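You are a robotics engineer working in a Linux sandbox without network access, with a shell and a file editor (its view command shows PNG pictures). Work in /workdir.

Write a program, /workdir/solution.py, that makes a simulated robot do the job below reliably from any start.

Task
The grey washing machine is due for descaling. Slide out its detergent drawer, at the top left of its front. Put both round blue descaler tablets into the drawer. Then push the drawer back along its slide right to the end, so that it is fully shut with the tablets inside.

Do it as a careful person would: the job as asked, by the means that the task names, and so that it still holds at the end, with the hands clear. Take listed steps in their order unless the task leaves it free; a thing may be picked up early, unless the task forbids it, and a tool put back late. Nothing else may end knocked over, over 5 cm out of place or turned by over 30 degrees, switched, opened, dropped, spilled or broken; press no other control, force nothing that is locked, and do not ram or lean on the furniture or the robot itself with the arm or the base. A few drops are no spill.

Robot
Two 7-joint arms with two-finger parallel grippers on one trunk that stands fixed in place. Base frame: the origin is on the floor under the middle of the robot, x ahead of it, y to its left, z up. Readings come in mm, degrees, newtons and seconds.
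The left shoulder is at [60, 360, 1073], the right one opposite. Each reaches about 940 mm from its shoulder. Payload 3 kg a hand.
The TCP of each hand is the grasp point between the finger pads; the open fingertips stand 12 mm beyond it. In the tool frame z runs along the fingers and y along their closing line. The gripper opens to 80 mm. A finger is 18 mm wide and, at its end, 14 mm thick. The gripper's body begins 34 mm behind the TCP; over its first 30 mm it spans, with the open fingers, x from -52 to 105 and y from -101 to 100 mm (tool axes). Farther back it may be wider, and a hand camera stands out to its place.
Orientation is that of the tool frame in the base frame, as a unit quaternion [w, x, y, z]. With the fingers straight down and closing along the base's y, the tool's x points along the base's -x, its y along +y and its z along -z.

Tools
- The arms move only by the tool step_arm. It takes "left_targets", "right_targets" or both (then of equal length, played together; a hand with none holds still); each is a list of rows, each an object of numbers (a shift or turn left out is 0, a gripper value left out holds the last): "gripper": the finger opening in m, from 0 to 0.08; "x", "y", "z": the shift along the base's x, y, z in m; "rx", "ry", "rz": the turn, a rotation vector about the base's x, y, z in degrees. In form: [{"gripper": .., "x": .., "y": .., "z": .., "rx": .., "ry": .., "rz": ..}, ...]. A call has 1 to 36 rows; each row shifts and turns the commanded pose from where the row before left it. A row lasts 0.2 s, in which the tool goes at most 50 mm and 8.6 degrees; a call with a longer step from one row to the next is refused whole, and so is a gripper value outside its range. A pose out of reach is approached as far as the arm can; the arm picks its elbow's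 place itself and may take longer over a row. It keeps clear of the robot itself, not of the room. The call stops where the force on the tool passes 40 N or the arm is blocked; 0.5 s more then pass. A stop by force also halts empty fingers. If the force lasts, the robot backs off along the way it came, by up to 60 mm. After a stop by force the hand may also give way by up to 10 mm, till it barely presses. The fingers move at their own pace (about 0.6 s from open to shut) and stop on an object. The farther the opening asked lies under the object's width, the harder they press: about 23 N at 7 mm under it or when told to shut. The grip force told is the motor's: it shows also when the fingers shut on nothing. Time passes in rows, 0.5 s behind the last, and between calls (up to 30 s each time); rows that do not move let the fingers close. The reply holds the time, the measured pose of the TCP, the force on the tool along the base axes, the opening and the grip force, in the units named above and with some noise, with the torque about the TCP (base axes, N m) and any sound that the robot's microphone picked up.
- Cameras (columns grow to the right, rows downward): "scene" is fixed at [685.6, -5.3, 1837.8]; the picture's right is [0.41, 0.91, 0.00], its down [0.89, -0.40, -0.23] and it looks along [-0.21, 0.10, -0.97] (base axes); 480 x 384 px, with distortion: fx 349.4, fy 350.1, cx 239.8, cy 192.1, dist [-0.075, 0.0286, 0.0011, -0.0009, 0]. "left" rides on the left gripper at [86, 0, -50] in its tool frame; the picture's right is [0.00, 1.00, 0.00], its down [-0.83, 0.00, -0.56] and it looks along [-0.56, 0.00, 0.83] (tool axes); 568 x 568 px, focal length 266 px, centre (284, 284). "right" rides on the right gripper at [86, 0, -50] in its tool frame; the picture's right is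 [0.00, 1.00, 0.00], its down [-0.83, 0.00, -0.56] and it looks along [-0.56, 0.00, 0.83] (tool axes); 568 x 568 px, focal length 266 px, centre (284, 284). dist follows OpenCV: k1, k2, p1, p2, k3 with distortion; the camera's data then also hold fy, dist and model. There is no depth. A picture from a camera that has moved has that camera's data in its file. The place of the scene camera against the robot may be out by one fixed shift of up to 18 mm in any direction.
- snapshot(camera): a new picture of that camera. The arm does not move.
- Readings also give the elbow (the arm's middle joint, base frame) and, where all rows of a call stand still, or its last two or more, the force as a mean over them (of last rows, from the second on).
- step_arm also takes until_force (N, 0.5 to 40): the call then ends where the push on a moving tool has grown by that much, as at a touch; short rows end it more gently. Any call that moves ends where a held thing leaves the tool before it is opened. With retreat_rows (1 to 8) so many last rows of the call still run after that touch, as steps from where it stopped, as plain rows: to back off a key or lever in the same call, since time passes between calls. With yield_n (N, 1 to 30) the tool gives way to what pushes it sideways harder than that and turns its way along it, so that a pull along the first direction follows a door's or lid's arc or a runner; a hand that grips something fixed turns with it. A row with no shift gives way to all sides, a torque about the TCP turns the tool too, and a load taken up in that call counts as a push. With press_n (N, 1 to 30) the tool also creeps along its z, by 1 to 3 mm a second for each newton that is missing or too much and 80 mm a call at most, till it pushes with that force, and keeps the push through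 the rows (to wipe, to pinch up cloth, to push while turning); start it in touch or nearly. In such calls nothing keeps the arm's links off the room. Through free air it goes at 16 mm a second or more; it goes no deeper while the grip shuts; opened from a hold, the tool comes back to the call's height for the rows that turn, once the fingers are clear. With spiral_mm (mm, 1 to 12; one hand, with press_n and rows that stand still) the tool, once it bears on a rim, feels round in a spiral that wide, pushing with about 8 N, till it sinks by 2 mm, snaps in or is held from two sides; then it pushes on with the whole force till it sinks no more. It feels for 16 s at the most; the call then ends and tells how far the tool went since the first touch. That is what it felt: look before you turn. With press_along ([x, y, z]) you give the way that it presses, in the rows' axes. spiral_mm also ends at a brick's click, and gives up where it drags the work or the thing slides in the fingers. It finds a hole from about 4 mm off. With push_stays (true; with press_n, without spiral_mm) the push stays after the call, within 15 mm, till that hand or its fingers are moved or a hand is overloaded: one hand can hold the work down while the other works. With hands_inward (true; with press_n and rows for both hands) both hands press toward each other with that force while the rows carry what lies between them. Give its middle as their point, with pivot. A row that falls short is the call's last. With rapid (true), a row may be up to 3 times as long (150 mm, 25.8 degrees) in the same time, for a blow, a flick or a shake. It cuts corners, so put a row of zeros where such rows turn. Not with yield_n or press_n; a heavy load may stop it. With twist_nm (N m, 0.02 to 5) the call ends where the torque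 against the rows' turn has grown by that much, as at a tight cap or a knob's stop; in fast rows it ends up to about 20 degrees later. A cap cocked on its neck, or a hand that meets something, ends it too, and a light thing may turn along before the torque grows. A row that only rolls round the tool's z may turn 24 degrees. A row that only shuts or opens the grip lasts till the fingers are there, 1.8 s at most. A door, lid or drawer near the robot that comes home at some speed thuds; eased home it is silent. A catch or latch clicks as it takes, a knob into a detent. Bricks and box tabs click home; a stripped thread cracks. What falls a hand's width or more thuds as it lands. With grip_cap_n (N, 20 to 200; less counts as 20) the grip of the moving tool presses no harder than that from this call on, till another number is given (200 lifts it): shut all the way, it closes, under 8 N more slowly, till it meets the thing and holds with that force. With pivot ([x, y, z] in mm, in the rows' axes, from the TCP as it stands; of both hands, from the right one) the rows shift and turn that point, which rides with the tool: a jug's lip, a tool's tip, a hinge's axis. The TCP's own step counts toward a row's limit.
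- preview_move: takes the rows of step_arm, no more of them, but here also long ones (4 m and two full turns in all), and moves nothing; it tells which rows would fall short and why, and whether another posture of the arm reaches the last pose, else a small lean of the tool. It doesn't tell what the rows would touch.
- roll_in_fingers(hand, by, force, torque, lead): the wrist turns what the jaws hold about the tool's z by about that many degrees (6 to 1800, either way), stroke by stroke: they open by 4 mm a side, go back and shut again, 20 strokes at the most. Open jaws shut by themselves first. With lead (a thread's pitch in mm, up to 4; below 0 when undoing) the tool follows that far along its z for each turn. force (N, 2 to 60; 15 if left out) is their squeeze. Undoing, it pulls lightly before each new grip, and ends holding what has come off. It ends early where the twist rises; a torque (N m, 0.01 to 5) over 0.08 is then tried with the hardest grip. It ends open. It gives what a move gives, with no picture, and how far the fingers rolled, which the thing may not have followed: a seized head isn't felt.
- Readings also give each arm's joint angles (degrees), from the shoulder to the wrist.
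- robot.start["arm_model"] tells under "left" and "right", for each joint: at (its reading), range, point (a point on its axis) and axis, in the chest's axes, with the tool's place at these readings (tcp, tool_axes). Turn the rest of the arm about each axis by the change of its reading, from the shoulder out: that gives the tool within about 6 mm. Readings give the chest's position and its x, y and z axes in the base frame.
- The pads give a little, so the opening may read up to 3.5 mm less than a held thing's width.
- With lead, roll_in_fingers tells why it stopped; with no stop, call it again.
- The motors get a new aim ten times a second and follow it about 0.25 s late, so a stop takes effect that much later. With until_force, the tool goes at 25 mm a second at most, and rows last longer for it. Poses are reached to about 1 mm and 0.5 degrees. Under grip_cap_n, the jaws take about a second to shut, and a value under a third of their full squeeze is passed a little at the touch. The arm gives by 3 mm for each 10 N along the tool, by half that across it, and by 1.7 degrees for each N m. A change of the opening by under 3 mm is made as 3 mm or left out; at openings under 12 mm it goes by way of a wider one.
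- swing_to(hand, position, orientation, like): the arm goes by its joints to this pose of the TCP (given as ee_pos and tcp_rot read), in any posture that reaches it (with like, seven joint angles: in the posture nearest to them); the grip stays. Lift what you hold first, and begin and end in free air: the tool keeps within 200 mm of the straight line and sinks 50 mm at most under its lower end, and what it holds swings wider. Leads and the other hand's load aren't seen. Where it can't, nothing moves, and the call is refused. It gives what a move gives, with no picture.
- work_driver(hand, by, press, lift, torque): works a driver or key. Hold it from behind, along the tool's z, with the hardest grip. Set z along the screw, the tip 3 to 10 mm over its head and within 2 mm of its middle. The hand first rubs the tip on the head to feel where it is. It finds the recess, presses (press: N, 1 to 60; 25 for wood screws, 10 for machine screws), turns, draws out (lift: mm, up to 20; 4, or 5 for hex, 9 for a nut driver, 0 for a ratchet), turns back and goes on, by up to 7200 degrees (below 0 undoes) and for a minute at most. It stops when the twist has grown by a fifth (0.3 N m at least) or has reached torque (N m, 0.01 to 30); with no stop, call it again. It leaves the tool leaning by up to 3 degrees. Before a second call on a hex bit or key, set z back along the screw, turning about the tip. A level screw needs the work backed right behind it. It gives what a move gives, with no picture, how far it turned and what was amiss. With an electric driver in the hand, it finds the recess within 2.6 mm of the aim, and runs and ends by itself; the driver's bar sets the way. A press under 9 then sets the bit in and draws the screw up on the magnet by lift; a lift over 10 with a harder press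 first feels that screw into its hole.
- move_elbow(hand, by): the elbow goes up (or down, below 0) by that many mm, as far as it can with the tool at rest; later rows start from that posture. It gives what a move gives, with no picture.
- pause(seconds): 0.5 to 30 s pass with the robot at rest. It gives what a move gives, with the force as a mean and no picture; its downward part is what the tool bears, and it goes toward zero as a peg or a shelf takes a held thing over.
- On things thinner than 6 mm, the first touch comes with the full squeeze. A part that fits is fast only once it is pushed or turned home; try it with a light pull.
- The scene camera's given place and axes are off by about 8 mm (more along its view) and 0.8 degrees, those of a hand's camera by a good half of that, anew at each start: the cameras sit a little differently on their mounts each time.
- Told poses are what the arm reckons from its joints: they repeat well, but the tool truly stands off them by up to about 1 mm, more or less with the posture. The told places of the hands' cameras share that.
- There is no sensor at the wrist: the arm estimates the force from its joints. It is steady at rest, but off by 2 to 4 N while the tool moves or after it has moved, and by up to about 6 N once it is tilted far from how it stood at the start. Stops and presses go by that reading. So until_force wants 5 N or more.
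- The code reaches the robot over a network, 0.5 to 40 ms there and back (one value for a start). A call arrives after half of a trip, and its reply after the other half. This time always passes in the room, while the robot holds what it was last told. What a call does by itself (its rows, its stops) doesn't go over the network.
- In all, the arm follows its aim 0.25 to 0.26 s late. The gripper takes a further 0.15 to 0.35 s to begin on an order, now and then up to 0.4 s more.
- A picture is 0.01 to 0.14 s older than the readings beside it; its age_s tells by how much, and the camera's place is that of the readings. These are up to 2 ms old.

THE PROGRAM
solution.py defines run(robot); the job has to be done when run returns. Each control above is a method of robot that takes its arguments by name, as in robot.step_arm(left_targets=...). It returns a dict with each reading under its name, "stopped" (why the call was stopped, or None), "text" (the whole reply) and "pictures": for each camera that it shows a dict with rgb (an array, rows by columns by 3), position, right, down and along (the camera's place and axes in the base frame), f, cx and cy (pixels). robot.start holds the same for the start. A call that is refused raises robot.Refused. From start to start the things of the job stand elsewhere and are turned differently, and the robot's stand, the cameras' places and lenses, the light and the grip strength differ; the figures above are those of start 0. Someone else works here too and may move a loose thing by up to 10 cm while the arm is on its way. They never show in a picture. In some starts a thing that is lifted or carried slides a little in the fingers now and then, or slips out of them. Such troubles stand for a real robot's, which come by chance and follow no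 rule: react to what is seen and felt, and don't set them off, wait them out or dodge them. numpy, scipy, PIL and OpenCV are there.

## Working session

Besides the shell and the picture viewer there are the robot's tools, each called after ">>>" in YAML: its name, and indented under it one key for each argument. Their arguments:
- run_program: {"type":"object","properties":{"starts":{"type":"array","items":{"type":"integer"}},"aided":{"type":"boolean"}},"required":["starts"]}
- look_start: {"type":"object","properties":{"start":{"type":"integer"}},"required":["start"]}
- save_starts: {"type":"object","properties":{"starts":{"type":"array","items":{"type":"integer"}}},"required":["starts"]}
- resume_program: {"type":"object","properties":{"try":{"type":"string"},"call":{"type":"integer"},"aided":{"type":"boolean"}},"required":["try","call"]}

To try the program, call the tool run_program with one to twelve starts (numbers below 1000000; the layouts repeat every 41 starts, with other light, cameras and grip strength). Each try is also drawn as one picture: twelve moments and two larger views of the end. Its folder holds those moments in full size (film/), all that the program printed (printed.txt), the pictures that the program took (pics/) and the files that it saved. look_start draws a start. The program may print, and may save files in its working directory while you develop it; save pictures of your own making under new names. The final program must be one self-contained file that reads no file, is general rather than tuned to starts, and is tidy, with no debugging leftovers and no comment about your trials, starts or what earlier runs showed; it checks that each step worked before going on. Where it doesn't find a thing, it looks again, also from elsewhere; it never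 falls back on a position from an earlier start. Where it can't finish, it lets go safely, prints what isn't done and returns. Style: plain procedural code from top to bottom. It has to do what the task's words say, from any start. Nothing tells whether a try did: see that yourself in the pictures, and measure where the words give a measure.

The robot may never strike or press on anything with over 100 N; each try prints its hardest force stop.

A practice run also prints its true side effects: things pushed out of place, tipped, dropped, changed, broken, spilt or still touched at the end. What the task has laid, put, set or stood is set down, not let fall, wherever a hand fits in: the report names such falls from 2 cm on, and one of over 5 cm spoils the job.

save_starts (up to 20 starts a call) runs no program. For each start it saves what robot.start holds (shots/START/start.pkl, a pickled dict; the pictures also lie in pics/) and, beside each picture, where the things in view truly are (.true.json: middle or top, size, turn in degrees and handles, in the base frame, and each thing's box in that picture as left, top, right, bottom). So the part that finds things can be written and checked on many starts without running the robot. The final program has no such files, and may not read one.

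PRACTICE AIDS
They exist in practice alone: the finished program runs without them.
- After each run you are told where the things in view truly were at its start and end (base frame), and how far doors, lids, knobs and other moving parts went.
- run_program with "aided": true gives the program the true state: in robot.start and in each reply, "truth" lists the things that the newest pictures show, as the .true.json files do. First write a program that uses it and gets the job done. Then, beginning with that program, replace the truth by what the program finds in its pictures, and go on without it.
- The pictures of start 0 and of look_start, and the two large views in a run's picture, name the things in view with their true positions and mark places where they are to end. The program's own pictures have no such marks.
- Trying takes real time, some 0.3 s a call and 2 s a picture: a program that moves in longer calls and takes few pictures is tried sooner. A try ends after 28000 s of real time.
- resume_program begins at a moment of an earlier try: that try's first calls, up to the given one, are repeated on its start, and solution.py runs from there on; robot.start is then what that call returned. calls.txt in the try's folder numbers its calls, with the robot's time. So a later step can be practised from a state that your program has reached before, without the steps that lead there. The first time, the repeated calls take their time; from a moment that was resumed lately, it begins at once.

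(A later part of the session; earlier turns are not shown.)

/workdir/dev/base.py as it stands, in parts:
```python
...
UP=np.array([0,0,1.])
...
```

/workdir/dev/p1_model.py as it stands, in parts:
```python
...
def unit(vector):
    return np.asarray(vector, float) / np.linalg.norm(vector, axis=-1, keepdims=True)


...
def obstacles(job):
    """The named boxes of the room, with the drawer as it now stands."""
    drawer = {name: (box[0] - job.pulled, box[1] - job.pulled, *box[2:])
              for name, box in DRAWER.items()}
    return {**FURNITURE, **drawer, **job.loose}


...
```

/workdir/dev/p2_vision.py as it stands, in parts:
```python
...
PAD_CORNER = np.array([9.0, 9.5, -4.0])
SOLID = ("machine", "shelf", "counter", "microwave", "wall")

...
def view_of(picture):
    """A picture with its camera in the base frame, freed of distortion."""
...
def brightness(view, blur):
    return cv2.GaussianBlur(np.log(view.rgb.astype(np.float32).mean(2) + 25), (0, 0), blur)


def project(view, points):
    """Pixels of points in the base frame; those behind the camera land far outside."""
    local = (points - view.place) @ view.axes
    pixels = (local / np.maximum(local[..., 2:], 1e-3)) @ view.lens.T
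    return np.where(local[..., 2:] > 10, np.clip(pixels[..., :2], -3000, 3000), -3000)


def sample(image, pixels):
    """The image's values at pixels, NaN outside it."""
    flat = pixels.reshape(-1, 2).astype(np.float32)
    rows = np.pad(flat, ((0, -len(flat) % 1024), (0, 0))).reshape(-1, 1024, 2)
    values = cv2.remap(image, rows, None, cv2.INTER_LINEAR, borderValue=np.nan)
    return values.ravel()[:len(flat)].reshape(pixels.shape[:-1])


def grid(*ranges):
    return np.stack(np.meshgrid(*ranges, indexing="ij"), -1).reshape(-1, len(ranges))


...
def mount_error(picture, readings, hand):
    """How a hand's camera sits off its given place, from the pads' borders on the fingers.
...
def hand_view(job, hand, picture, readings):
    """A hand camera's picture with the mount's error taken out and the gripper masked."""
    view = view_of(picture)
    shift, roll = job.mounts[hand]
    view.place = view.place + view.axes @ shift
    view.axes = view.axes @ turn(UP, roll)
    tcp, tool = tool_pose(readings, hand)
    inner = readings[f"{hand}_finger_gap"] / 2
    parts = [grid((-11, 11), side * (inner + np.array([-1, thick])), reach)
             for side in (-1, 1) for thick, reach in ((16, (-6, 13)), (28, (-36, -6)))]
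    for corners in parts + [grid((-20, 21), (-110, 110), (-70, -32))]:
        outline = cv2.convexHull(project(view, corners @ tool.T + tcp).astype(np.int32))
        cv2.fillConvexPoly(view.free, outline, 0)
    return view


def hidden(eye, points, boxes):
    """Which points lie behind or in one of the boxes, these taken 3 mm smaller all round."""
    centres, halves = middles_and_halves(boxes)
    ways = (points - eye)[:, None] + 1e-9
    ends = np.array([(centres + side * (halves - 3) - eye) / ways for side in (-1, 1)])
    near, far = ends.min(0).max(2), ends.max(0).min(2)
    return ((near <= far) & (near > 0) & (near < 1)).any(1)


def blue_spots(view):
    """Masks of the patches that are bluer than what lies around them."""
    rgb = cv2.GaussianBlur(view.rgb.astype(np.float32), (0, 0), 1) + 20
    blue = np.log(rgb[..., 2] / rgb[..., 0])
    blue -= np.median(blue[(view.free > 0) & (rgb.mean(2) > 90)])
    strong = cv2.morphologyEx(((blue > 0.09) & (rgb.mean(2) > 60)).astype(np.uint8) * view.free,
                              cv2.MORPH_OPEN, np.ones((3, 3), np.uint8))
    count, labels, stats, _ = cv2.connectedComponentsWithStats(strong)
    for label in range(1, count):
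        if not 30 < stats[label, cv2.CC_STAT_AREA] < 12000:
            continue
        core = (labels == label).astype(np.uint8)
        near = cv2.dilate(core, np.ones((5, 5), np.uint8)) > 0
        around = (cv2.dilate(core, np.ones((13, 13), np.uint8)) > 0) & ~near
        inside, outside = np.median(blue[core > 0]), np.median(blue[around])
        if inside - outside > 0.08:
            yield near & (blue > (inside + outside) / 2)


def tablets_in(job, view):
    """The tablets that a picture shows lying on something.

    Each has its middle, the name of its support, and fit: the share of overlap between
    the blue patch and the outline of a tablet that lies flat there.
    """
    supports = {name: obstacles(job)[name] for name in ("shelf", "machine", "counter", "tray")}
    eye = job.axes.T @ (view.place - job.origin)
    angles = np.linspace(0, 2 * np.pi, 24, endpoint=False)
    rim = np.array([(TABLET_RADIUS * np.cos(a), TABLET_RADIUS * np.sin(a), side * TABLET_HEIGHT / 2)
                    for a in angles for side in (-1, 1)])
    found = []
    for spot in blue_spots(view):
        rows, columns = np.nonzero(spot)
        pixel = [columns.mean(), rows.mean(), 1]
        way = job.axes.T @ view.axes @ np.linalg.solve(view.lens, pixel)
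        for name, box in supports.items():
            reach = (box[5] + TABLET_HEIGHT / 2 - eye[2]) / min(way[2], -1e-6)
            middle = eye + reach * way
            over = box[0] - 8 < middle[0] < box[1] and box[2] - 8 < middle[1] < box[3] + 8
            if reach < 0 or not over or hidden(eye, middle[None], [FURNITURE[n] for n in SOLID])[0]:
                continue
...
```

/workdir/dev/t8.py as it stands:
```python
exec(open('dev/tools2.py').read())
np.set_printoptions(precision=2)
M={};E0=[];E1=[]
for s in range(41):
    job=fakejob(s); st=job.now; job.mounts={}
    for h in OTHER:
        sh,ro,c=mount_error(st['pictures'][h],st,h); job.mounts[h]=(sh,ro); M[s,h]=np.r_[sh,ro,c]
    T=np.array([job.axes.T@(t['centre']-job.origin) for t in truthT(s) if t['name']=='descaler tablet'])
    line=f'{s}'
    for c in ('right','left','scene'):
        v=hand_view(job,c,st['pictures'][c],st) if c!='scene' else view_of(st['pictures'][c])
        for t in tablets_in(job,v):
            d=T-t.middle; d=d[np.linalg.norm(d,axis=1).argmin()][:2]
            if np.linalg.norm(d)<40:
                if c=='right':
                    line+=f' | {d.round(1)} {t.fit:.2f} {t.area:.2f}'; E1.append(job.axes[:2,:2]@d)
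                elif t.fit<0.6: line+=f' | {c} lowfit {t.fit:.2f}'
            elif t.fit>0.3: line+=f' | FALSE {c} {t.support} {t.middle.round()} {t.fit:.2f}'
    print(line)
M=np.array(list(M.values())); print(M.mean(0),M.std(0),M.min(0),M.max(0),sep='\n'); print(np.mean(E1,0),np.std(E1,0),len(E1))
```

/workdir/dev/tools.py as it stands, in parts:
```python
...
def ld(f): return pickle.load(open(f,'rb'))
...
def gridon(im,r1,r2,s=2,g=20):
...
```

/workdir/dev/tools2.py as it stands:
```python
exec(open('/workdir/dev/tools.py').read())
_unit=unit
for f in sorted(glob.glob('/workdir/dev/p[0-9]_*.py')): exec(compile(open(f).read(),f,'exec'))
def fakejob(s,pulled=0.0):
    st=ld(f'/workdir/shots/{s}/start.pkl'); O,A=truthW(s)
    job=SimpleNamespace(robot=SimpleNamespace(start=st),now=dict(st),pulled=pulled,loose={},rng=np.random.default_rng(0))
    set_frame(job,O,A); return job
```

View /workdir/v/a.png

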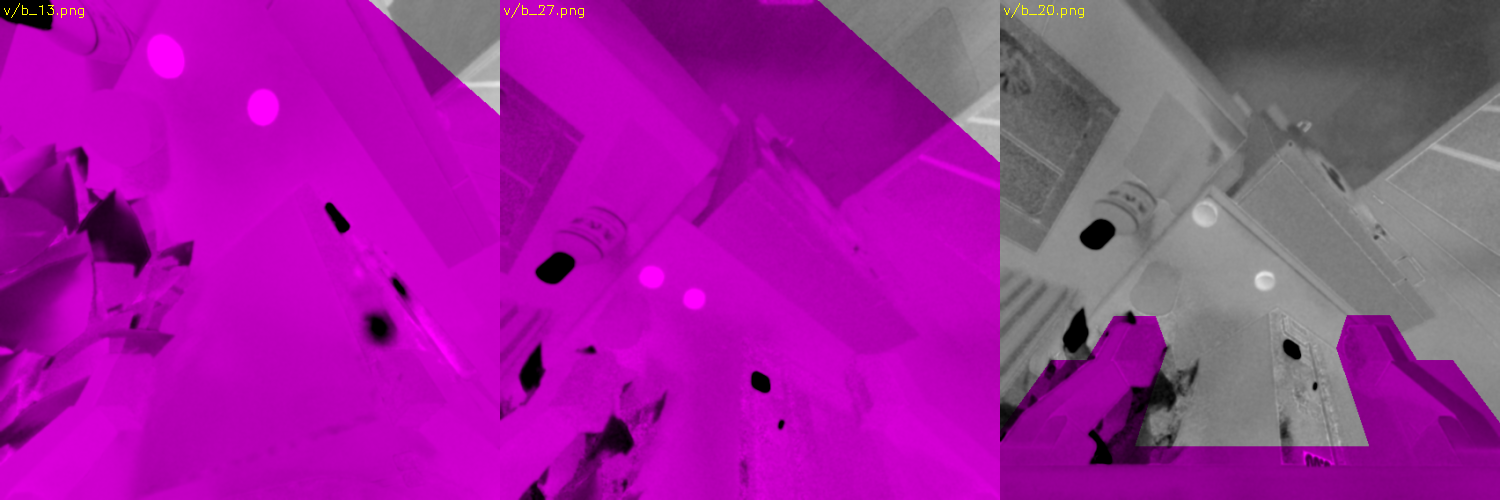

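```bash
cd /workdir; python - <<'E'
s=open('dev/p2_vision.py').read()
a=s.index("    parts = [grid((-11, 11)"); b=s.index("def hidden")
s=s[:a]+'''    for side in (-1, 1):
        for thick, reach in ((16, (-6, 13)), (28, (-36, -6))):
            corners = grid((-11, 11), side * (inner + np.array([-1, thick])), reach)
            outline = cv2.convexHull(project(view, corners @ tool.T + tcp).astype(np.int32))
            cv2.fillConvexPoly(view.free, outline, 0)
    view.free[int(project(view, tcp + tool @ (21, 0, -32))[1]):] = 0
    return view


'''+s[b:]
a=s.index("def blue_spots")
s=s[:a]+'''def blue_spots(view):
    """Patches that are bluer than what lies around them, cut out at many levels."""
    rgb = cv2.GaussianBlur(view.rgb.astype(np.float32), (0, 0), 1) + 20
    blue = np.log(rgb[..., 2] / rgb[..., 0])
    usable = (view.free > 0) & (rgb.mean(2) > 60)
    for level in np.median(blue[usable]) + np.arange(-0.06, 0.36, 0.02):
        above = ((blue > level) & usable).astype(np.uint8)
        above = cv2.morphologyEx(above, cv2.MORPH_OPEN, np.ones((3, 3), np.uint8))
        _, labels, stats, _ = cv2.connectedComponentsWithStats(above)
        for label in np.flatnonzero((stats[:, 4] > 30) & (stats[:, 4] < 12000)):
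            left, top, width, height, _ = stats[label]
            window = np.s_[max(top - 8, 0):top + height + 8, max(left - 8, 0):left + width + 8]
            core = (labels[window] == label).astype(np.uint8)
            rings = [cv2.dilate(core, np.ones((size, size), np.uint8)) for size in (5, 13)]
            inside = np.median(blue[window][core > 0])
            outside = np.median(blue[window][rings[1] > rings[0]])
            if inside - outside > 0.05 and level > outside + 0.25 * (inside - outside):
                yield labels == label


def tablets_in(job, view):
    """The tablets that a picture shows lying on something, the best seen first.

    Each has its middle, the name of its support, and fit: the share of overlap between
    the blue patch and the outline of a tablet that lies flat there.
    """
    room = obstacles(job)
    eye = job.axes.T @ (view.place - job.origin)
    angles = np.linspace(0, 2 * np.pi, 24, endpoint=False)
    rim = np.array([(TABLET_RADIUS * np.cos(a), TABLET_RADIUS * np.sin(a), side * TABLET_HEIGHT / 2)
                    for a in angles for side in (-1, 1)])
    found = []
    for spot in blue_spots(view):
        rows, columns = np.nonzero(spot)
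        way = job.axes.T @ view.axes @ np.linalg.solve(view.lens, [columns.mean(), rows.mean(), 1])
        for name in SUPPORTS:
            u0, u1, v0, v1, _, top = room[name]
            reach = (top + TABLET_HEIGHT / 2 - eye[2]) / min(way[2], -1e-6)
            middle = eye + reach * way
            over = reach > 0 and u0 - 8 < middle[0] < u1 and v0 - 8 < middle[1] < v1 + 8
            if over and not hidden(eye, middle[None], [room[solid] for solid in SOLID])[0]:
                outline = project(view, (middle + rim) @ job.axes.T + job.origin)
                shape = cv2.fillConvexPoly(np.zeros(spot.shape, np.uint8), cv2.convexHull(
                    (outline * 16).astype(np.int32)), 1, shift=4) > 0
                fit = (shape & spot).sum() / (shape | spot).sum()
                found.append(SimpleNamespace(middle=middle, support=name, fit=fit))
                break
    tablets = []
    for tablet in sorted(found, key=lambda tablet: -tablet.fit):
        if all(np.linalg.norm(tablet.middle - kept.middle) > 24 for kept in tablets):
            tablets.append(tablet)
    return tablets


'''
s=s.replace('''SOLID = (''','''SUPPORTS = ("shelf", "machine", "counter", "tray")
SOLID = (''')
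open('dev/p2_vision.py','w').write(s)
t=open('dev/t8.py').read().replace(" {t.area:.2f}","")
open('dev/t8.py','w').write(t)
E
time python dev/t8.py
```

```text
0 | [ 2.1 -0.9] 0.94 | [ 1.7 -0.4] 0.94 | FALSE right counter [ 297. -934.  844.] 0.60 | FALSE right shelf [ 571. -470.  966.] 0.47 | FALSE scene shelf [ 408. -392.  966.] 0.36
1 | [-0.2  0.3] 0.97 | [0.2 0.7] 0.96 | FALSE right shelf [ 518. -468.  966.] 0.30
2 | [ 6.9 -2.1] 0.97 | [ 9.9 -2.5] 0.91 | FALSE right counter [ 248. -875.  844.] 0.71 | left lowfit 0.41 | FALSE left counter [  96. -559.  844.] 0.35 | FALSE scene shelf [ 567. -501.  966.] 0.71 | FALSE scene shelf [ 496. -548.  966.] 0.45 | FALSE scene shelf [ 675. -555.  966.] 0.39 | FALSE scene shelf [ 521. -410.  966.] 0.39 | FALSE scene shelf [ 507. -515.  966.] 0.36 | FALSE scene shelf [ 674. -433.  966.] 0.35 | FALSE scene shelf [ 449. -513.  966.] 0.33 | FALSE scene counter [ 694. -573.  844.] 0.31
3 | [-2.5 -1. ] 0.99 | [-2.2 -1. ] 0.96 | FALSE right shelf [ 559. -455.  966.] 0.39
4 | [-0.4  1. ] 0.98 | [0.1 1.6] 0.95 | FALSE right shelf [ 584. -441.  966.] 0.40 | FALSE scene shelf [ 411. -534.  966.] 0.57
5 | [-1.9  0.4] 0.97 | [-3.1 -0.2] 0.97 | FALSE right counter [ 385. -670.  844.] 0.54 | FALSE right machine [  31. -370.  868.] 0.34 | FALSE scene counter [ 521. -568.  844.] 0.57 | FALSE scene shelf [ 435. -504.  966.] 0.56 | FALSE scene shelf [ 636. -519.  966.] 0.53 | FALSE scene shelf [ 491. -533.  966.] 0.49 | FALSE scene shelf [ 387. -533.  966.] 0.44 | FALSE scene shelf [ 541. -348.  966.] 0.44 | FALSE scene counter [ 484. -556.  844.] 0.43 | FALSE scene counter [ 623. -542.  844.] 0.36
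6 | [0.6 2.8] 0.97 | [0.9 3.2] 0.96 | FALSE right counter [ 685. -603.  844.] 0.70 | FALSE right shelf [ 685. -407.  966.] 0.36 | FALSE right machine [  29. -353.  868.] 0.36
7 | [-0.2  0.1] 0.97 | [-0.2 -0.3] 0.95 | FALSE scene shelf [ 547. -553.  966.] 0.53 | FALSE scene shelf [ 446. -434.  966.] 0.52 | FALSE scene counter [ 598. -676.  844.] 0.50
8 | [-1.   0.9] 0.98 | [0.1 1.4] 0.97 | FALSE scene counter [ 568. -597.  844.] 0.72 | FALSE scene shelf [ 607. -529.  966.] 0.56 | FALSE scene shelf [ 643. -417.  967.] 0.51 | FALSE scene shelf [ 586. -465.  966.] 0.42 | FALSE scene shelf [ 530. -493.  966.] 0.32 | FALSE scene counter [ 505. -661.  844.] 0.32
9 | [ 0.2 -0.8] 0.97 | [-0.5 -0.2] 0.96 | FALSE right machine [  33. -368.  868.] 0.31 | FALSE scene machine [  39. -180.  868.] 0.35 | FALSE scene counter [ 235. -737.  844.] 0.33
10 | [-1.8 -0.1] 0.96 | [-2. -0.] 0.95 | FALSE right machine [  48. -485.  868.] 0.43 | FALSE right shelf [ 696. -489.  966.] 0.34 | FALSE scene counter [ 461. -634.  844.] 0.51 | FALSE scene shelf [ 334. -544.  966.] 0.50 | FALSE scene counter [ 407. -691.  844.] 0.48 | FALSE scene counter [ 420. -635.  844.] 0.42
11 | [ 2.1 -0.2] 0.98 | [ 2.9 -1.2] 0.95 | FALSE right counter [ 225. -866.  844.] 0.43 | FALSE scene shelf [ 432. -448.  966.] 0.56 | FALSE scene shelf [ 491. -481.  966.] 0.49 | FALSE scene shelf [ 487. -540.  966.] 0.46 | FALSE scene shelf [ 513. -360.  966.] 0.45 | FALSE scene shelf [ 444. -517.  966.] 0.38 | FALSE scene shelf [ 354. -522.  966.] 0.38 | FALSE scene shelf [ 367. -476.  966.] 0.34
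12 | [1.6 2.2] 0.97 | [1.4 1.4] 0.97 | FALSE right counter [ 654. -591.  844.] 0.63 | FALSE right counter [ 109. -575.  844.] 0.55 | FALSE scene counter [ 383. -639.  844.] 0.74 | FALSE scene shelf [ 383. -553.  966.] 0.38 | FALSE scene shelf [ 358. -538.  966.] 0.37 | FALSE scene machine [  54. -172.  868.] 0.35
13 | [0.5 0.8] 0.97 | [-0.1  1.4] 0.92 | FALSE scene shelf [ 468. -408.  966.] 0.51
14 | [-0.3 -0.5] 0.97 | [ 0.2 -0. ] 0.96 | FALSE scene shelf [ 486. -507.  966.] 0.64 | FALSE scene shelf [ 578. -431.  966.] 0.59 | FALSE scene shelf [ 437. -547.  966.] 0.50 | FALSE scene counter [ 595. -585.  844.] 0.49 | FALSE scene shelf [ 663. -358.  966.] 0.41 | FALSE scene shelf [ 687. -514.  966.] 0.37 | FALSE scene shelf [ 646. -520.  966.] 0.35 | FALSE scene shelf [ 407. -512.  966.] 0.32
15 | [3.5 2.4] 0.98 | [2.8 1.4] 0.97 | FALSE right machine [  27. -366.  868.] 0.35 | left lowfit 0.45 | FALSE scene counter [ 567. -659.  844.] 0.70 | FALSE scene shelf [ 265. -368.  966.] 0.65 | FALSE scene counter [ 635. -701.  844.] 0.58 | FALSE scene counter [ 618. -773.  845.] 0.55 | FALSE scene shelf [ 433. -482.  966.] 0.45 | FALSE scene counter [ 655. -754.  844.] 0.44 | FALSE scene shelf [ 663. -500.  966.] 0.34
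16 | [2.4 4.6] 0.98 | [3.4 4.3] 0.95 | FALSE right machine [  49. -466.  868.] 0.37 | FALSE scene counter [ 325. -927.  844.] 0.67
17 | [0.1 1.5] 0.96 | [-0.1  1.7] 0.94 | FALSE right shelf [ 517. -494.  966.] 0.40 | FALSE right counter [ 112. -553.  844.] 0.34 | FALSE scene shelf [ 464. -529.  966.] 0.57 | FALSE scene shelf [ 405. -499.  966.] 0.57 | FALSE scene shelf [ 504. -354.  966.] 0.54 | FALSE scene counter [ 451. -556.  845.] 0.48 | FALSE scene counter [ 400. -555.  844.] 0.38
18 | [0.3 0.9] 0.97 | [1.3 0.6] 0.92 | FALSE right counter [ 610. -613.  844.] 0.40 | FALSE right shelf [ 511. -478.  966.] 0.34 | FALSE scene machine [  28. -460.  868.] 0.35
19 | [1.7 2.2] 0.96 | [0.3 1.2] 0.95 | left lowfit 0.25 | FALSE scene counter [ 657. -733.  844.] 0.81 | FALSE scene counter [ 628. -641.  844.] 0.74 | FALSE scene counter [ 571. -664.  844.] 0.57 | FALSE scene counter [ 100. -544.  845.] 0.55 | FALSE scene shelf [ 669. -510.  966.] 0.36
20 | [1.7 1.2] 0.96 | [1.  0.4] 0.88
21 | [3.3 1.8] 0.98 | [3.1 2.4] 0.96
22 | [1.2 2.2] 0.98 | [1.1 2.7] 0.95 | FALSE right counter [ 690. -644.  844.] 0.50
23 | [ 0.6 -0.6] 0.98 | [ 0.2 -0.3] 0.97 | FALSE right counter [ 430. -699.  844.] 0.39 | FALSE right counter [ 343. -621.  844.] 0.32 | FALSE scene shelf [ 378. -402.  966.] 0.32
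24 | [ 0.2 -0.4] 0.98 | [ 0.9 -0.7] 0.96 | FALSE right machine [  51. -460.  868.] 0.33 | FALSE scene counter [ 517. -816.  844.] 0.49 | scene lowfit 0.39
25 | [1.  0.1] 0.98 | [ 1.1 -0. ] 0.98 | FALSE right counter [ 564. -572.  844.] 0.57 | FALSE right shelf [ 528. -520.  966.] 0.51 | FALSE right shelf [ 597. -533.  966.] 0.44 | FALSE right shelf [ 692. -486.  966.] 0.38 | FALSE scene counter [ 657. -694.  844.] 0.64 | FALSE scene counter [  536. -1254.   845.] 0.50 | FALSE scene counter [ 545. -713.  844.] 0.44 | FALSE scene shelf [ 414. -470.  966.] 0.34
26 | [1.2 0.9] 0.98 | [0.4 0.8] 0.94 | FALSE right machine [  50. -475.  868.] 0.41 | FALSE right shelf [ 647. -399.  966.] 0.32
27 | [1.7 2.6] 0.97 | [0.5 3. ] 0.96 | FALSE scene counter [ 682. -667.  844.] 0.81 | FALSE scene shelf [ 529. -524.  966.] 0.78 | FALSE scene shelf [ 654. -534.  966.] 0.73 | FALSE scene shelf [ 594. -549.  966.] 0.57 | FALSE scene shelf [ 474. -445.  966.] 0.50
28 | [-1.6 -3.2] 0.97 | [-0.9 -3.2] 0.95
29 | [-1.8  0.1] 0.98 | [-2.4  0.2] 0.97 | FALSE right shelf [ 573. -446.  966.] 0.40 | FALSE right machine [  33. -361.  868.] 0.39 | FALSE scene counter [ 700. -654.  844.] 0.65 | FALSE scene counter [  118. -1059.   844.] 0.40
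30 | [0.8 1.5] 0.96 | [-3.4 -4.8] 0.59 | FALSE right machine [  49. -377.  868.] 0.44 | FALSE scene shelf [ 475. -492.  966.] 0.61 | FALSE scene shelf [ 402. -510.  966.] 0.57 | FALSE scene counter [ 592. -568.  844.] 0.45 | FALSE scene shelf [ 553. -421.  966.] 0.44 | FALSE scene shelf [ 586. -338.  966.] 0.43 | FALSE scene shelf [ 428. -546.  966.] 0.39
31 | [ 0.4 -0.3] 0.98 | [ 0.6 -0.6] 0.97 | FALSE right shelf [ 496. -466.  966.] 0.52 | FALSE right counter [ 368. -662.  844.] 0.48 | FALSE right machine [  48. -470.  868.] 0.45 | FALSE right machine [  32. -365.  868.] 0.35 | FALSE right counter [ 331. -625.  844.] 0.30 | FALSE left counter [  91. -546.  844.] 0.38 | FALSE scene shelf [ 362. -513.  966.] 0.56
32 | [ 0.1 -0.6] 0.96 | [ 0.3 -0.8] 0.95 | FALSE right counter [ 281. -909.  844.] 0.70
33 | [0.3 1.1] 0.96 | [0.9 0.1] 0.94 | FALSE scene counter [  383. -1005.   844.] 0.54 | FALSE scene counter [ 604. -646.  844.] 0.50 | FALSE scene counter [ 426. -681.  844.] 0.36 | FALSE scene shelf [ 466. -469.  966.] 0.35 | FALSE scene counter [ 447. -610.  844.] 0.34 | FALSE scene shelf [ 357. -533.  966.] 0.31
34 | [1.2 2.4] 0.97 | [0.9 2.2] 0.96 | FALSE right shelf [ 562. -448.  966.] 0.36 | FALSE scene shelf [ 451. -437.  966.] 0.67 | FALSE scene counter [ 427. -620.  844.] 0.59 | FALSE scene shelf [ 409. -452.  966.] 0.51 | FALSE scene counter [ 421. -665.  844.] 0.45 | FALSE scene shelf [ 448. -515.  966.] 0.33
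35 | [-0.7 -3.8] 0.97 | [-1.4 -5.6] 0.96 | FALSE scene counter [ 594. -668.  844.] 0.66 | FALSE scene counter [ 340. -918.  845.] 0.64 | FALSE scene counter [ 660. -711.  845.] 0.62 | FALSE scene counter [ 641. -772.  844.] 0.56 | FALSE scene shelf [ 572. -542.  966.] 0.54 | FALSE scene shelf [ 511. -488.  967.] 0.36
36 | [0.1 1.6] 0.96 | [-0.3  1.9] 0.95 | FALSE right machine [  31. -313.  868.] 0.31 | FALSE scene shelf [ 387. -405.  966.] 0.33
37 | [0.2 1.3] 0.98 | [0.3 1.6] 0.96 | FALSE right shelf [ 545. -504.  966.] 0.55 | FALSE scene shelf [ 442. -494.  966.] 0.44 | FALSE scene shelf [ 521. -372.  966.] 0.36
38 | [0.1 1. ] 0.96 | [0.3 1.2] 0.94 | FALSE scene counter [  290. -1328.   844.] 0.72
39 | [ 0.1 -0.2] 0.98 | [-0.5 -0.5] 0.96 | FALSE scene counter [ 430. -657.  845.] 0.63 | FALSE scene counter [ 435. -612.  844.] 0.62 | FALSE scene shelf [ 463. -422.  966.] 0.46 | FALSE scene shelf [ 354. -533.  966.] 0.36
40 | [-0.4  0.6] 0.97 | [0.6 0.4] 0.97 | FALSE right counter [ 359. -687.  844.] 0.65 | FALSE right counter [ 698. -638.  844.] 0.40 | left lowfit 0.56 | FALSE scene shelf [ 496. -544.  966.] 0.72 | FALSE scene counter [ 651. -636.  844.] 0.62 | FALSE scene counter [ 589. -772.  844.] 0.61 | FALSE scene shelf [ 446. -452.  966.] 0.50 | FALSE scene counter [ 630. -713.  845.] 0.43
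[-0.13  0.23 -0.02  0.01  0.84]
[2.77 3.07 6.55 0.32 0.02]
[ -8.37  -6.1  -15.26  -1.     0.75]
[ 5.74  6.53 20.58  0.57  0.89]
[0.83 0.1 ] [2.29 1.09] 82
real	0m37.383s
user	0m30.022s
sys	0m4.823s
```

```bash
cd /workdir; cat > dev/mkviews.py <<'E'
exec(open('dev/tools2.py').read())
M={}
for s in range(41):
    st=ld(f'shots/{s}/start.pkl')
    for h in OTHER:
        sh,ro,c=mount_error(st['pictures'][h],st,h); M[s,h]=(sh,ro)
pickle.dump(M,open('dev/mounts.pkl','wb'))
E
python dev/mkviews.py
cat >> dev/tools2.py <<'E'
def startviews(s,pulled=0.0):
    job=fakejob(s,pulled); st=job.now; M=ld('/workdir/dev/mounts.pkl'); job.mounts={h:M[s,h] for h in OTHER}
    return job,{c:(hand_view(job,c,st['pictures'][c],st) if c!='scene' else view_of(st['pictures'][c])) for c in ('right','left','scene')}
E
cat > dev/t11.py <<'E'
exec(open('dev/tools2.py').read())
planes={'top':(2,862,(-40,260),(-600,180)),'shelf':(2,960,(120,420),(-600,180)),'front':(0,35,(-600,180),(600,900)),'mw':(0,226,(-600,180),(940,1240))}
acc={}
for s in range(41):
    job,V3=startviews(s)
    for n,(ax,val,r1,r2) in planes.items():
        o=[i for i in range(3) if i!=ax]; a=np.arange(*r1,0.5); b=np.arange(*r2,0.5)
        X=np.zeros((len(b),len(a),3),np.float32); X[...,ax]=val; X[...,o[0]]=a[None]; X[...,o[1]]=b[:,None]
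        for c in ('right','left'):
            v=V3[c]; eye=job.axes.T@(v.place-job.origin)
            if ax==0 and eye[0]>val-60: continue
            px=project(v,X@job.axes.T+job.origin).astype(np.float32)
            im=cv2.remap(v.rgb,px,None,cv2.INTER_LINEAR).astype(np.float32); w=cv2.remap(v.free,px,None,cv2.INTER_NEAREST).astype(np.float32)
            w*= (300/np.linalg.norm(X-eye,axis=2))**4
            A=acc.setdefault(n,[0,0]); A[0]=A[0]+im*w[...,None]; A[1]=A[1]+w
ims=[]
for n,(ax,val,r1,r2) in planes.items():
    im=np.clip(acc[n][0]/(acc[n][1][...,None]+1e-9),0,255).astype(np.uint8)[...,::-1].copy()
    if ax==2: im=im.transpose(1,0,2).copy(); r1,r2=r2,r1
    ims.append(gridon(im,r1,r2,2,50))
cv2.imwrite('v/a.png',np.vstack(ims[:2])); cv2.imwrite('v/b.png',np.vstack(ims[2:]))
E
python dev/t11.py
```

```text
(no output)
```

View /workdir/v/a.png

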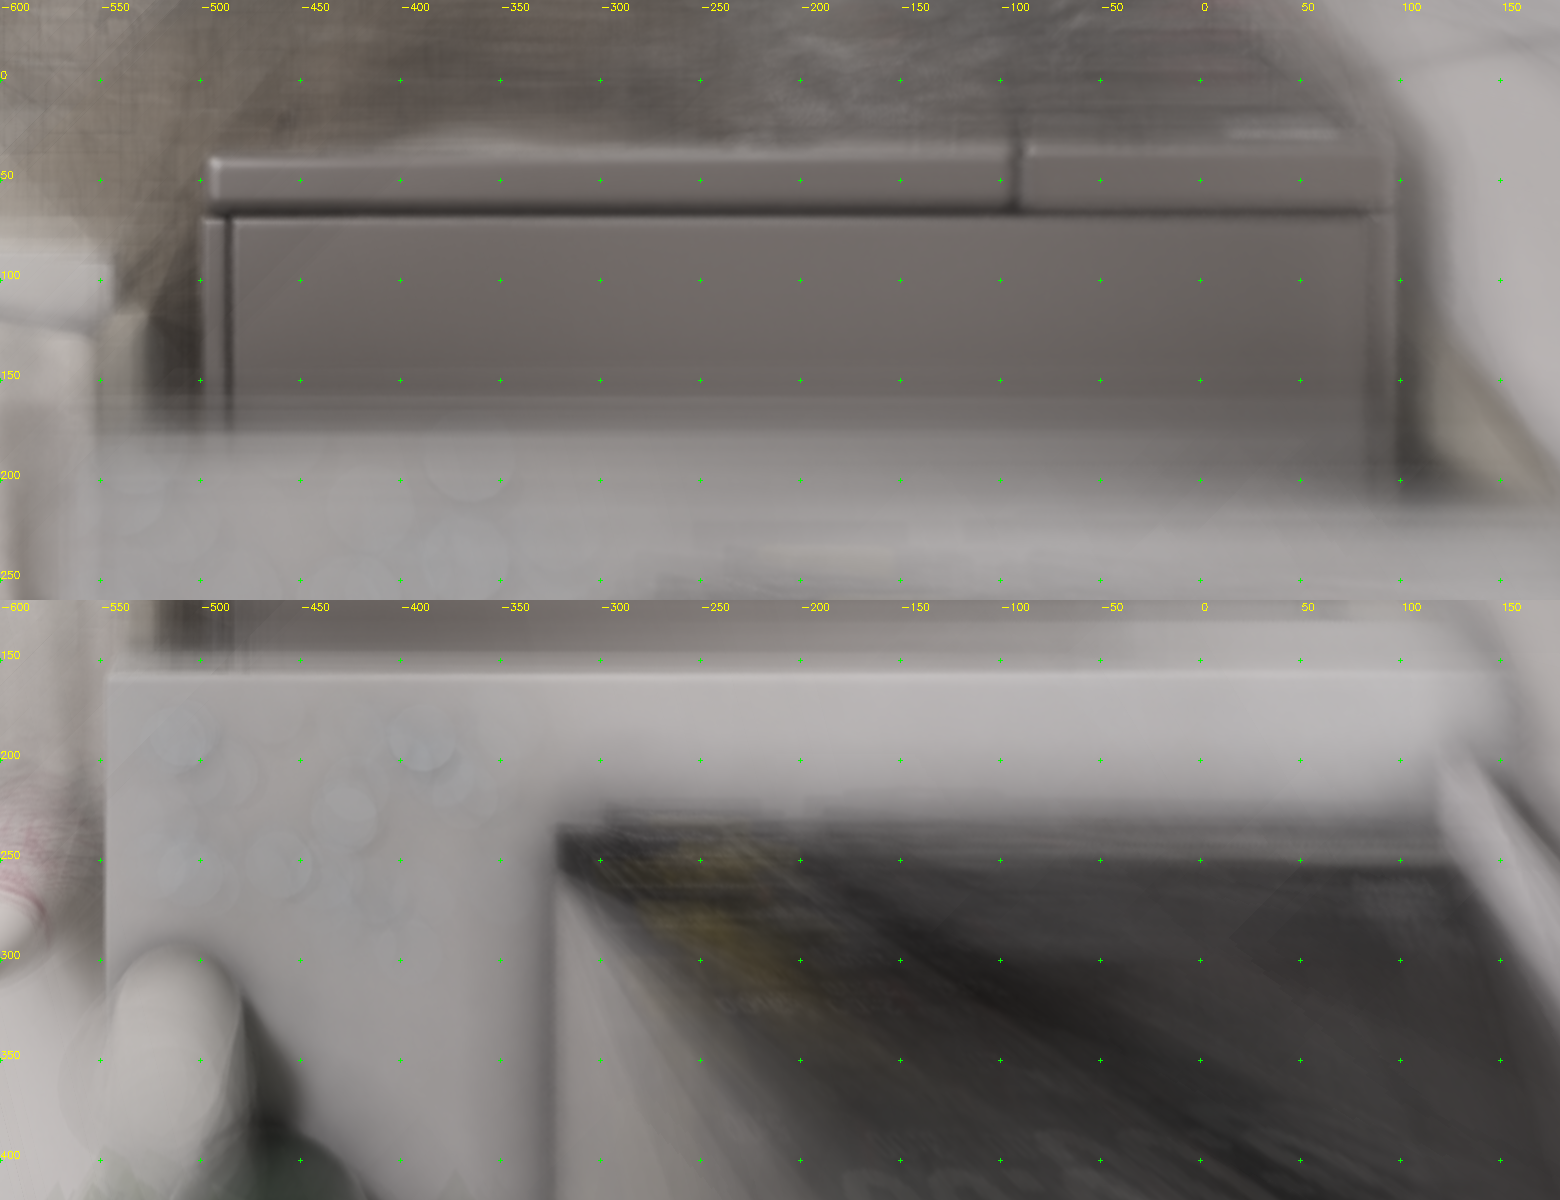

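View /workdir/v/b.png

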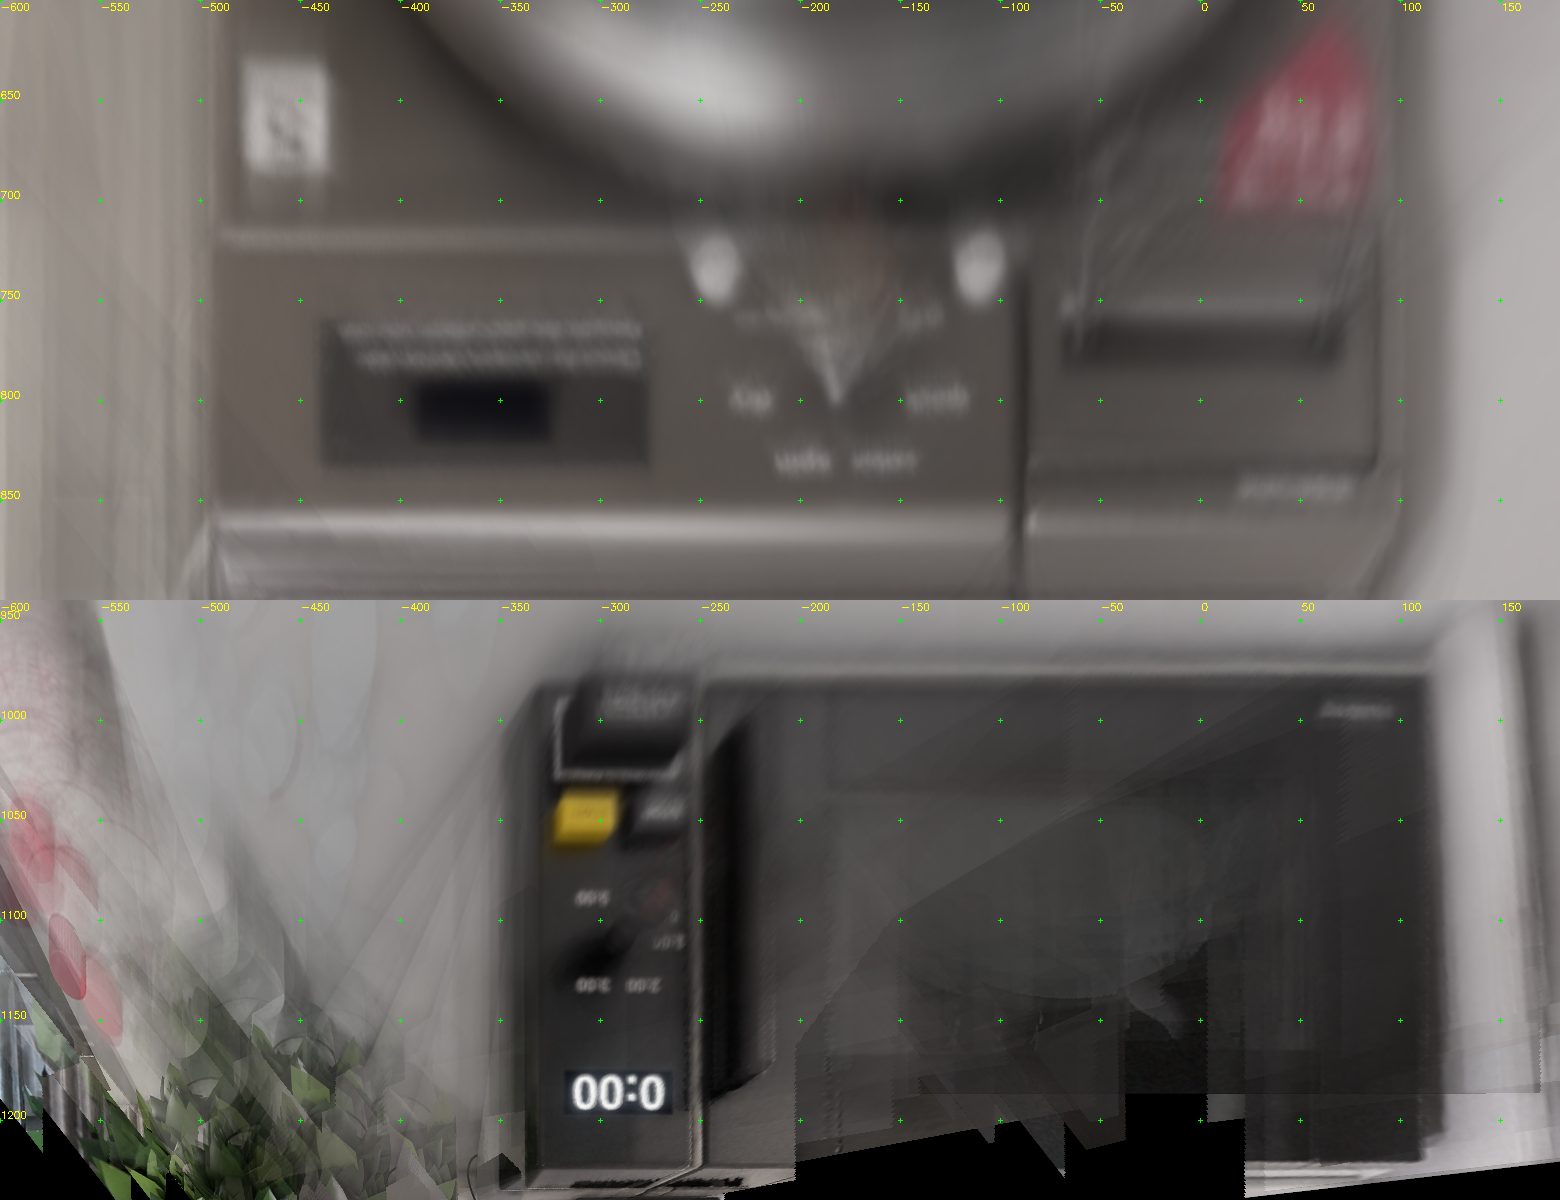

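```bash
cd /workdir; cat > dev/t12.py <<'E'
exec(open('dev/tools2.py').read())
np.set_printoptions(precision=2)
# name: box(line), bright direction, kind
Ed={
'shelf top':((157,157,-540,140,960,960),U,'step'),
'shelf low':((157,157,-490,90,920,920),U,'step'),
'mw bottom':((226,226,-320,110,978,978),-U,'step'),
'mw side':((246,246,-326,-326,985,1220),U,'step'),
'mw corner':((226,226,-326,-326,985,1220),-V,'step'),
'mw left':((226,226,113,113,985,1220),V,'step'),
'mw top':((246,246,-320,110,1228,1228),U,'step'),
'mw foot':((246,400,-326,-326,975,975),V,'step'),
'top right':((70,150,-498,-498,862,862),V,'step'),
'top left':((70,150,98,98,862,862),-V,'step'),
'top front':((36,36,-490,90,857,857),U,'step'),
'shelf end':((165,300,-547,-547,960,960),V,'step'),
'groove':((66,66,-490,80,862,862),U,'line'),
'side groove':((70,150,-486,-486,862,862),V,'line'),
'left groove':((70,150,85,85,862,862),V,'line'),
'seam top':((42,64,-91,-91,862,862),V,'line'),
'seam front':((35,35,-89,-89,735,850),V,'line'),
'drawer left':((35,35,88,88,735,830),V,'line'),
'drawer top':((35,35,-80,80,836,836),UP,'line'),
'win top':((35,35,-435,-280,832,832),UP,'step'),
'win right':((35,35,-440,-440,765,828),-V,'step'),
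'win left':((35,35,-276,-276,790,828),V,'step'),
'rec top':((35,35,-65,65,784,784),UP,'step'),
'rec low':((35,35,-60,60,761,761),-UP,'step'),
'rec right':((35,35,-69,-69,763,782),-V,'step'),
'rec left':((35,35,70,70,763,782),V,'step'),
'counter':((85,85,-1100,-560,838,838),U,'step'),
}
D=[]
for s in range(41):
    job,V3=startviews(s)
    for c,v in V3.items():
        im=brightness(v,1.2); im[v.free==0]=np.nan
        D.append((c,job.origin,job.axes,SimpleNamespace(place=v.place,axes=v.axes,lens=v.lens),im))
for n,(b,d,kind) in Ed.items():
    b=np.array(b,float).reshape(3,2); P=np.linspace(b[:,0],b[:,1],12); al=unit(b[:,1]-b[:,0]); e2=np.abs(np.cross(al,d))
    offs=grid(np.arange(-10,10.1,1),np.arange(-14,14.1,1)); sh=offs[:,:1]*np.abs(d)+offs[:,1:]*e2
    tot={}
    for c,O,A,v,im in D:
        X=P[None]+sh[:,None]; f=lambda Y:sample(im,project(v,Y@A.T+O))
        w=2 if c!='scene' else 6
        if kind=='step': r=np.tanh(4*(f(X+w*d)-f(X-w*d)))
        else: m=f(X); r=np.tanh(4*(np.minimum(f(X+2*w*d),f(X-2*w*d))-m))
        t=tot.setdefault(c,[0,0]); t[0]=t[0]+np.nansum(r,1); t[1]=t[1]+np.isfinite(r).sum(1)
    sc=(tot['right'][0]+tot['left'][0]); i=sc.argmax(); i0=len(offs)//2
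    print(f'{n:12s} shift {sh[i]}',' '.join(f"{c} {tot[c][0][i]/max(1,tot[c][1][i]):.2f}/{tot[c][0][i0]/max(1,tot[c][1][i0]):.2f} ({tot[c][1][i]/12:.0f})" for c in tot))
E
time python dev/t12.py
```

```text
shelf top    shift [ -2.  -0. -14.] right 0.38/0.27 (32) left 0.01/0.01 (23) scene 0.21/0.14 (41)
shelf low    shift [ 1.  0. -2.] right 0.68/0.68 (35) left 0.74/0.70 (26) scene 0.34/0.33 (41)
mw bottom    shift [0. 0. 0.] right 0.57/0.57 (28) left 0.53/0.53 (23) scene 0.31/0.31 (40)
mw side      shift [ 5. -2.  0.] right 0.90/0.09 (32) left -0.06/-0.07 (1) scene 0.00/-0.03 (41)
mw corner    shift [ 14. -10.   0.] right 0.59/-0.01 (33) left 0.31/0.67 (1) scene 0.24/0.29 (41)
mw left      shift [ 5. 10.  0.] right 0.20/0.13 (2) left 0.66/0.48 (17) scene 0.34/0.25 (29)
mw top       shift [ 10.   0. -10.] right 0.61/-0.42 (2) left 0.21/0.14 (0) scene 0.24/0.14 (36)
mw foot      shift [ 0. -3.  1.] right 0.40/0.26 (40) left -0.36/-0.11 (3) scene -0.08/-0.06 (40)
top right    shift [-0. -2. -5.] right 0.54/0.48 (38) left 0.71/0.56 (5) scene 0.08/0.09 (41)
top left     shift [  0.   5. -14.] right -0.04/-0.28 (31) left 0.29/0.29 (40) scene 0.10/0.07 (40)
top front    shift [ 3.  0. -8.] right 0.13/-0.03 (39) left 0.48/0.42 (34) scene -0.15/-0.13 (41)
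shelf end    shift [-0. -3. -7.] right 0.42/0.38 (38) left 0.50/-0.16 (1) scene 0.12/0.11 (41)
groove       shift [ 0.  0. -2.] right 0.22/0.27 (39) left 0.02/-0.13 (33) scene -0.28/-0.28 (41)
side groove  shift [ 0.  0. -2.] right 0.43/0.42 (38) left 0.09/-0.05 (6) scene -0.29/-0.29 (41)
left groove  shift [ -0. -10. -14.] right -0.01/-0.06 (32) left -0.05/-0.05 (40) scene -0.13/-0.32 (40)
seam top     shift [ 0.  1. -5.] right -0.02/-0.32 (39) left 0.07/0.06 (39) scene -0.09/-0.09 (41)
seam front   shift [0. 0. 0.] right -0.06/-0.06 (41) left 0.01/0.01 (41) scene -0.14/-0.14 (41)
drawer left  shift [ 0. -1.  0.] right -0.03/-0.03 (37) left -0.05/-0.07 (41) scene -0.17/-0.17 (41)
drawer top   shift [ -9.  -0. -10.] right -0.10/-0.08 (38) left -0.03/-0.19 (41) scene -0.10/-0.15 (41)
win top      shift [ 8.  0. 10.] right 0.01/0.02 (40) left 0.50/0.45 (32) scene -0.12/0.10 (41)
win right    shift [-2.  0.  0.] right 0.10/0.10 (38) left 0.45/0.43 (24) scene 0.10/0.09 (41)
win left     shift [-1.  1.  0.] right 0.02/0.02 (41) left 0.50/0.50 (39) scene 0.06/0.06 (41)
rec top      shift [-1.  0.  3.] right 0.04/0.02 (40) left 0.27/0.27 (41) scene 0.03/0.02 (41)
rec low      shift [-3.  0.  6.] right 0.03/-0.02 (40) left 0.33/0.34 (41) scene -0.06/-0.06 (41)
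rec right    shift [-9. 10.  0.] right 0.02/0.00 (41) left 0.39/0.34 (41) scene 0.03/-0.22 (41)
rec left     shift [-1.  1.  0.] right 0.02/0.01 (38) left 0.37/0.36 (41) scene 0.06/0.06 (41)
counter      shift [ -6.  -0. -14.] right 0.20/0.16 (9) left 0.01/-0.01 (0) scene 0.09/0.08 (30)
real	0m5.003s
user	0m5.062s
sys	0m0.196s
```

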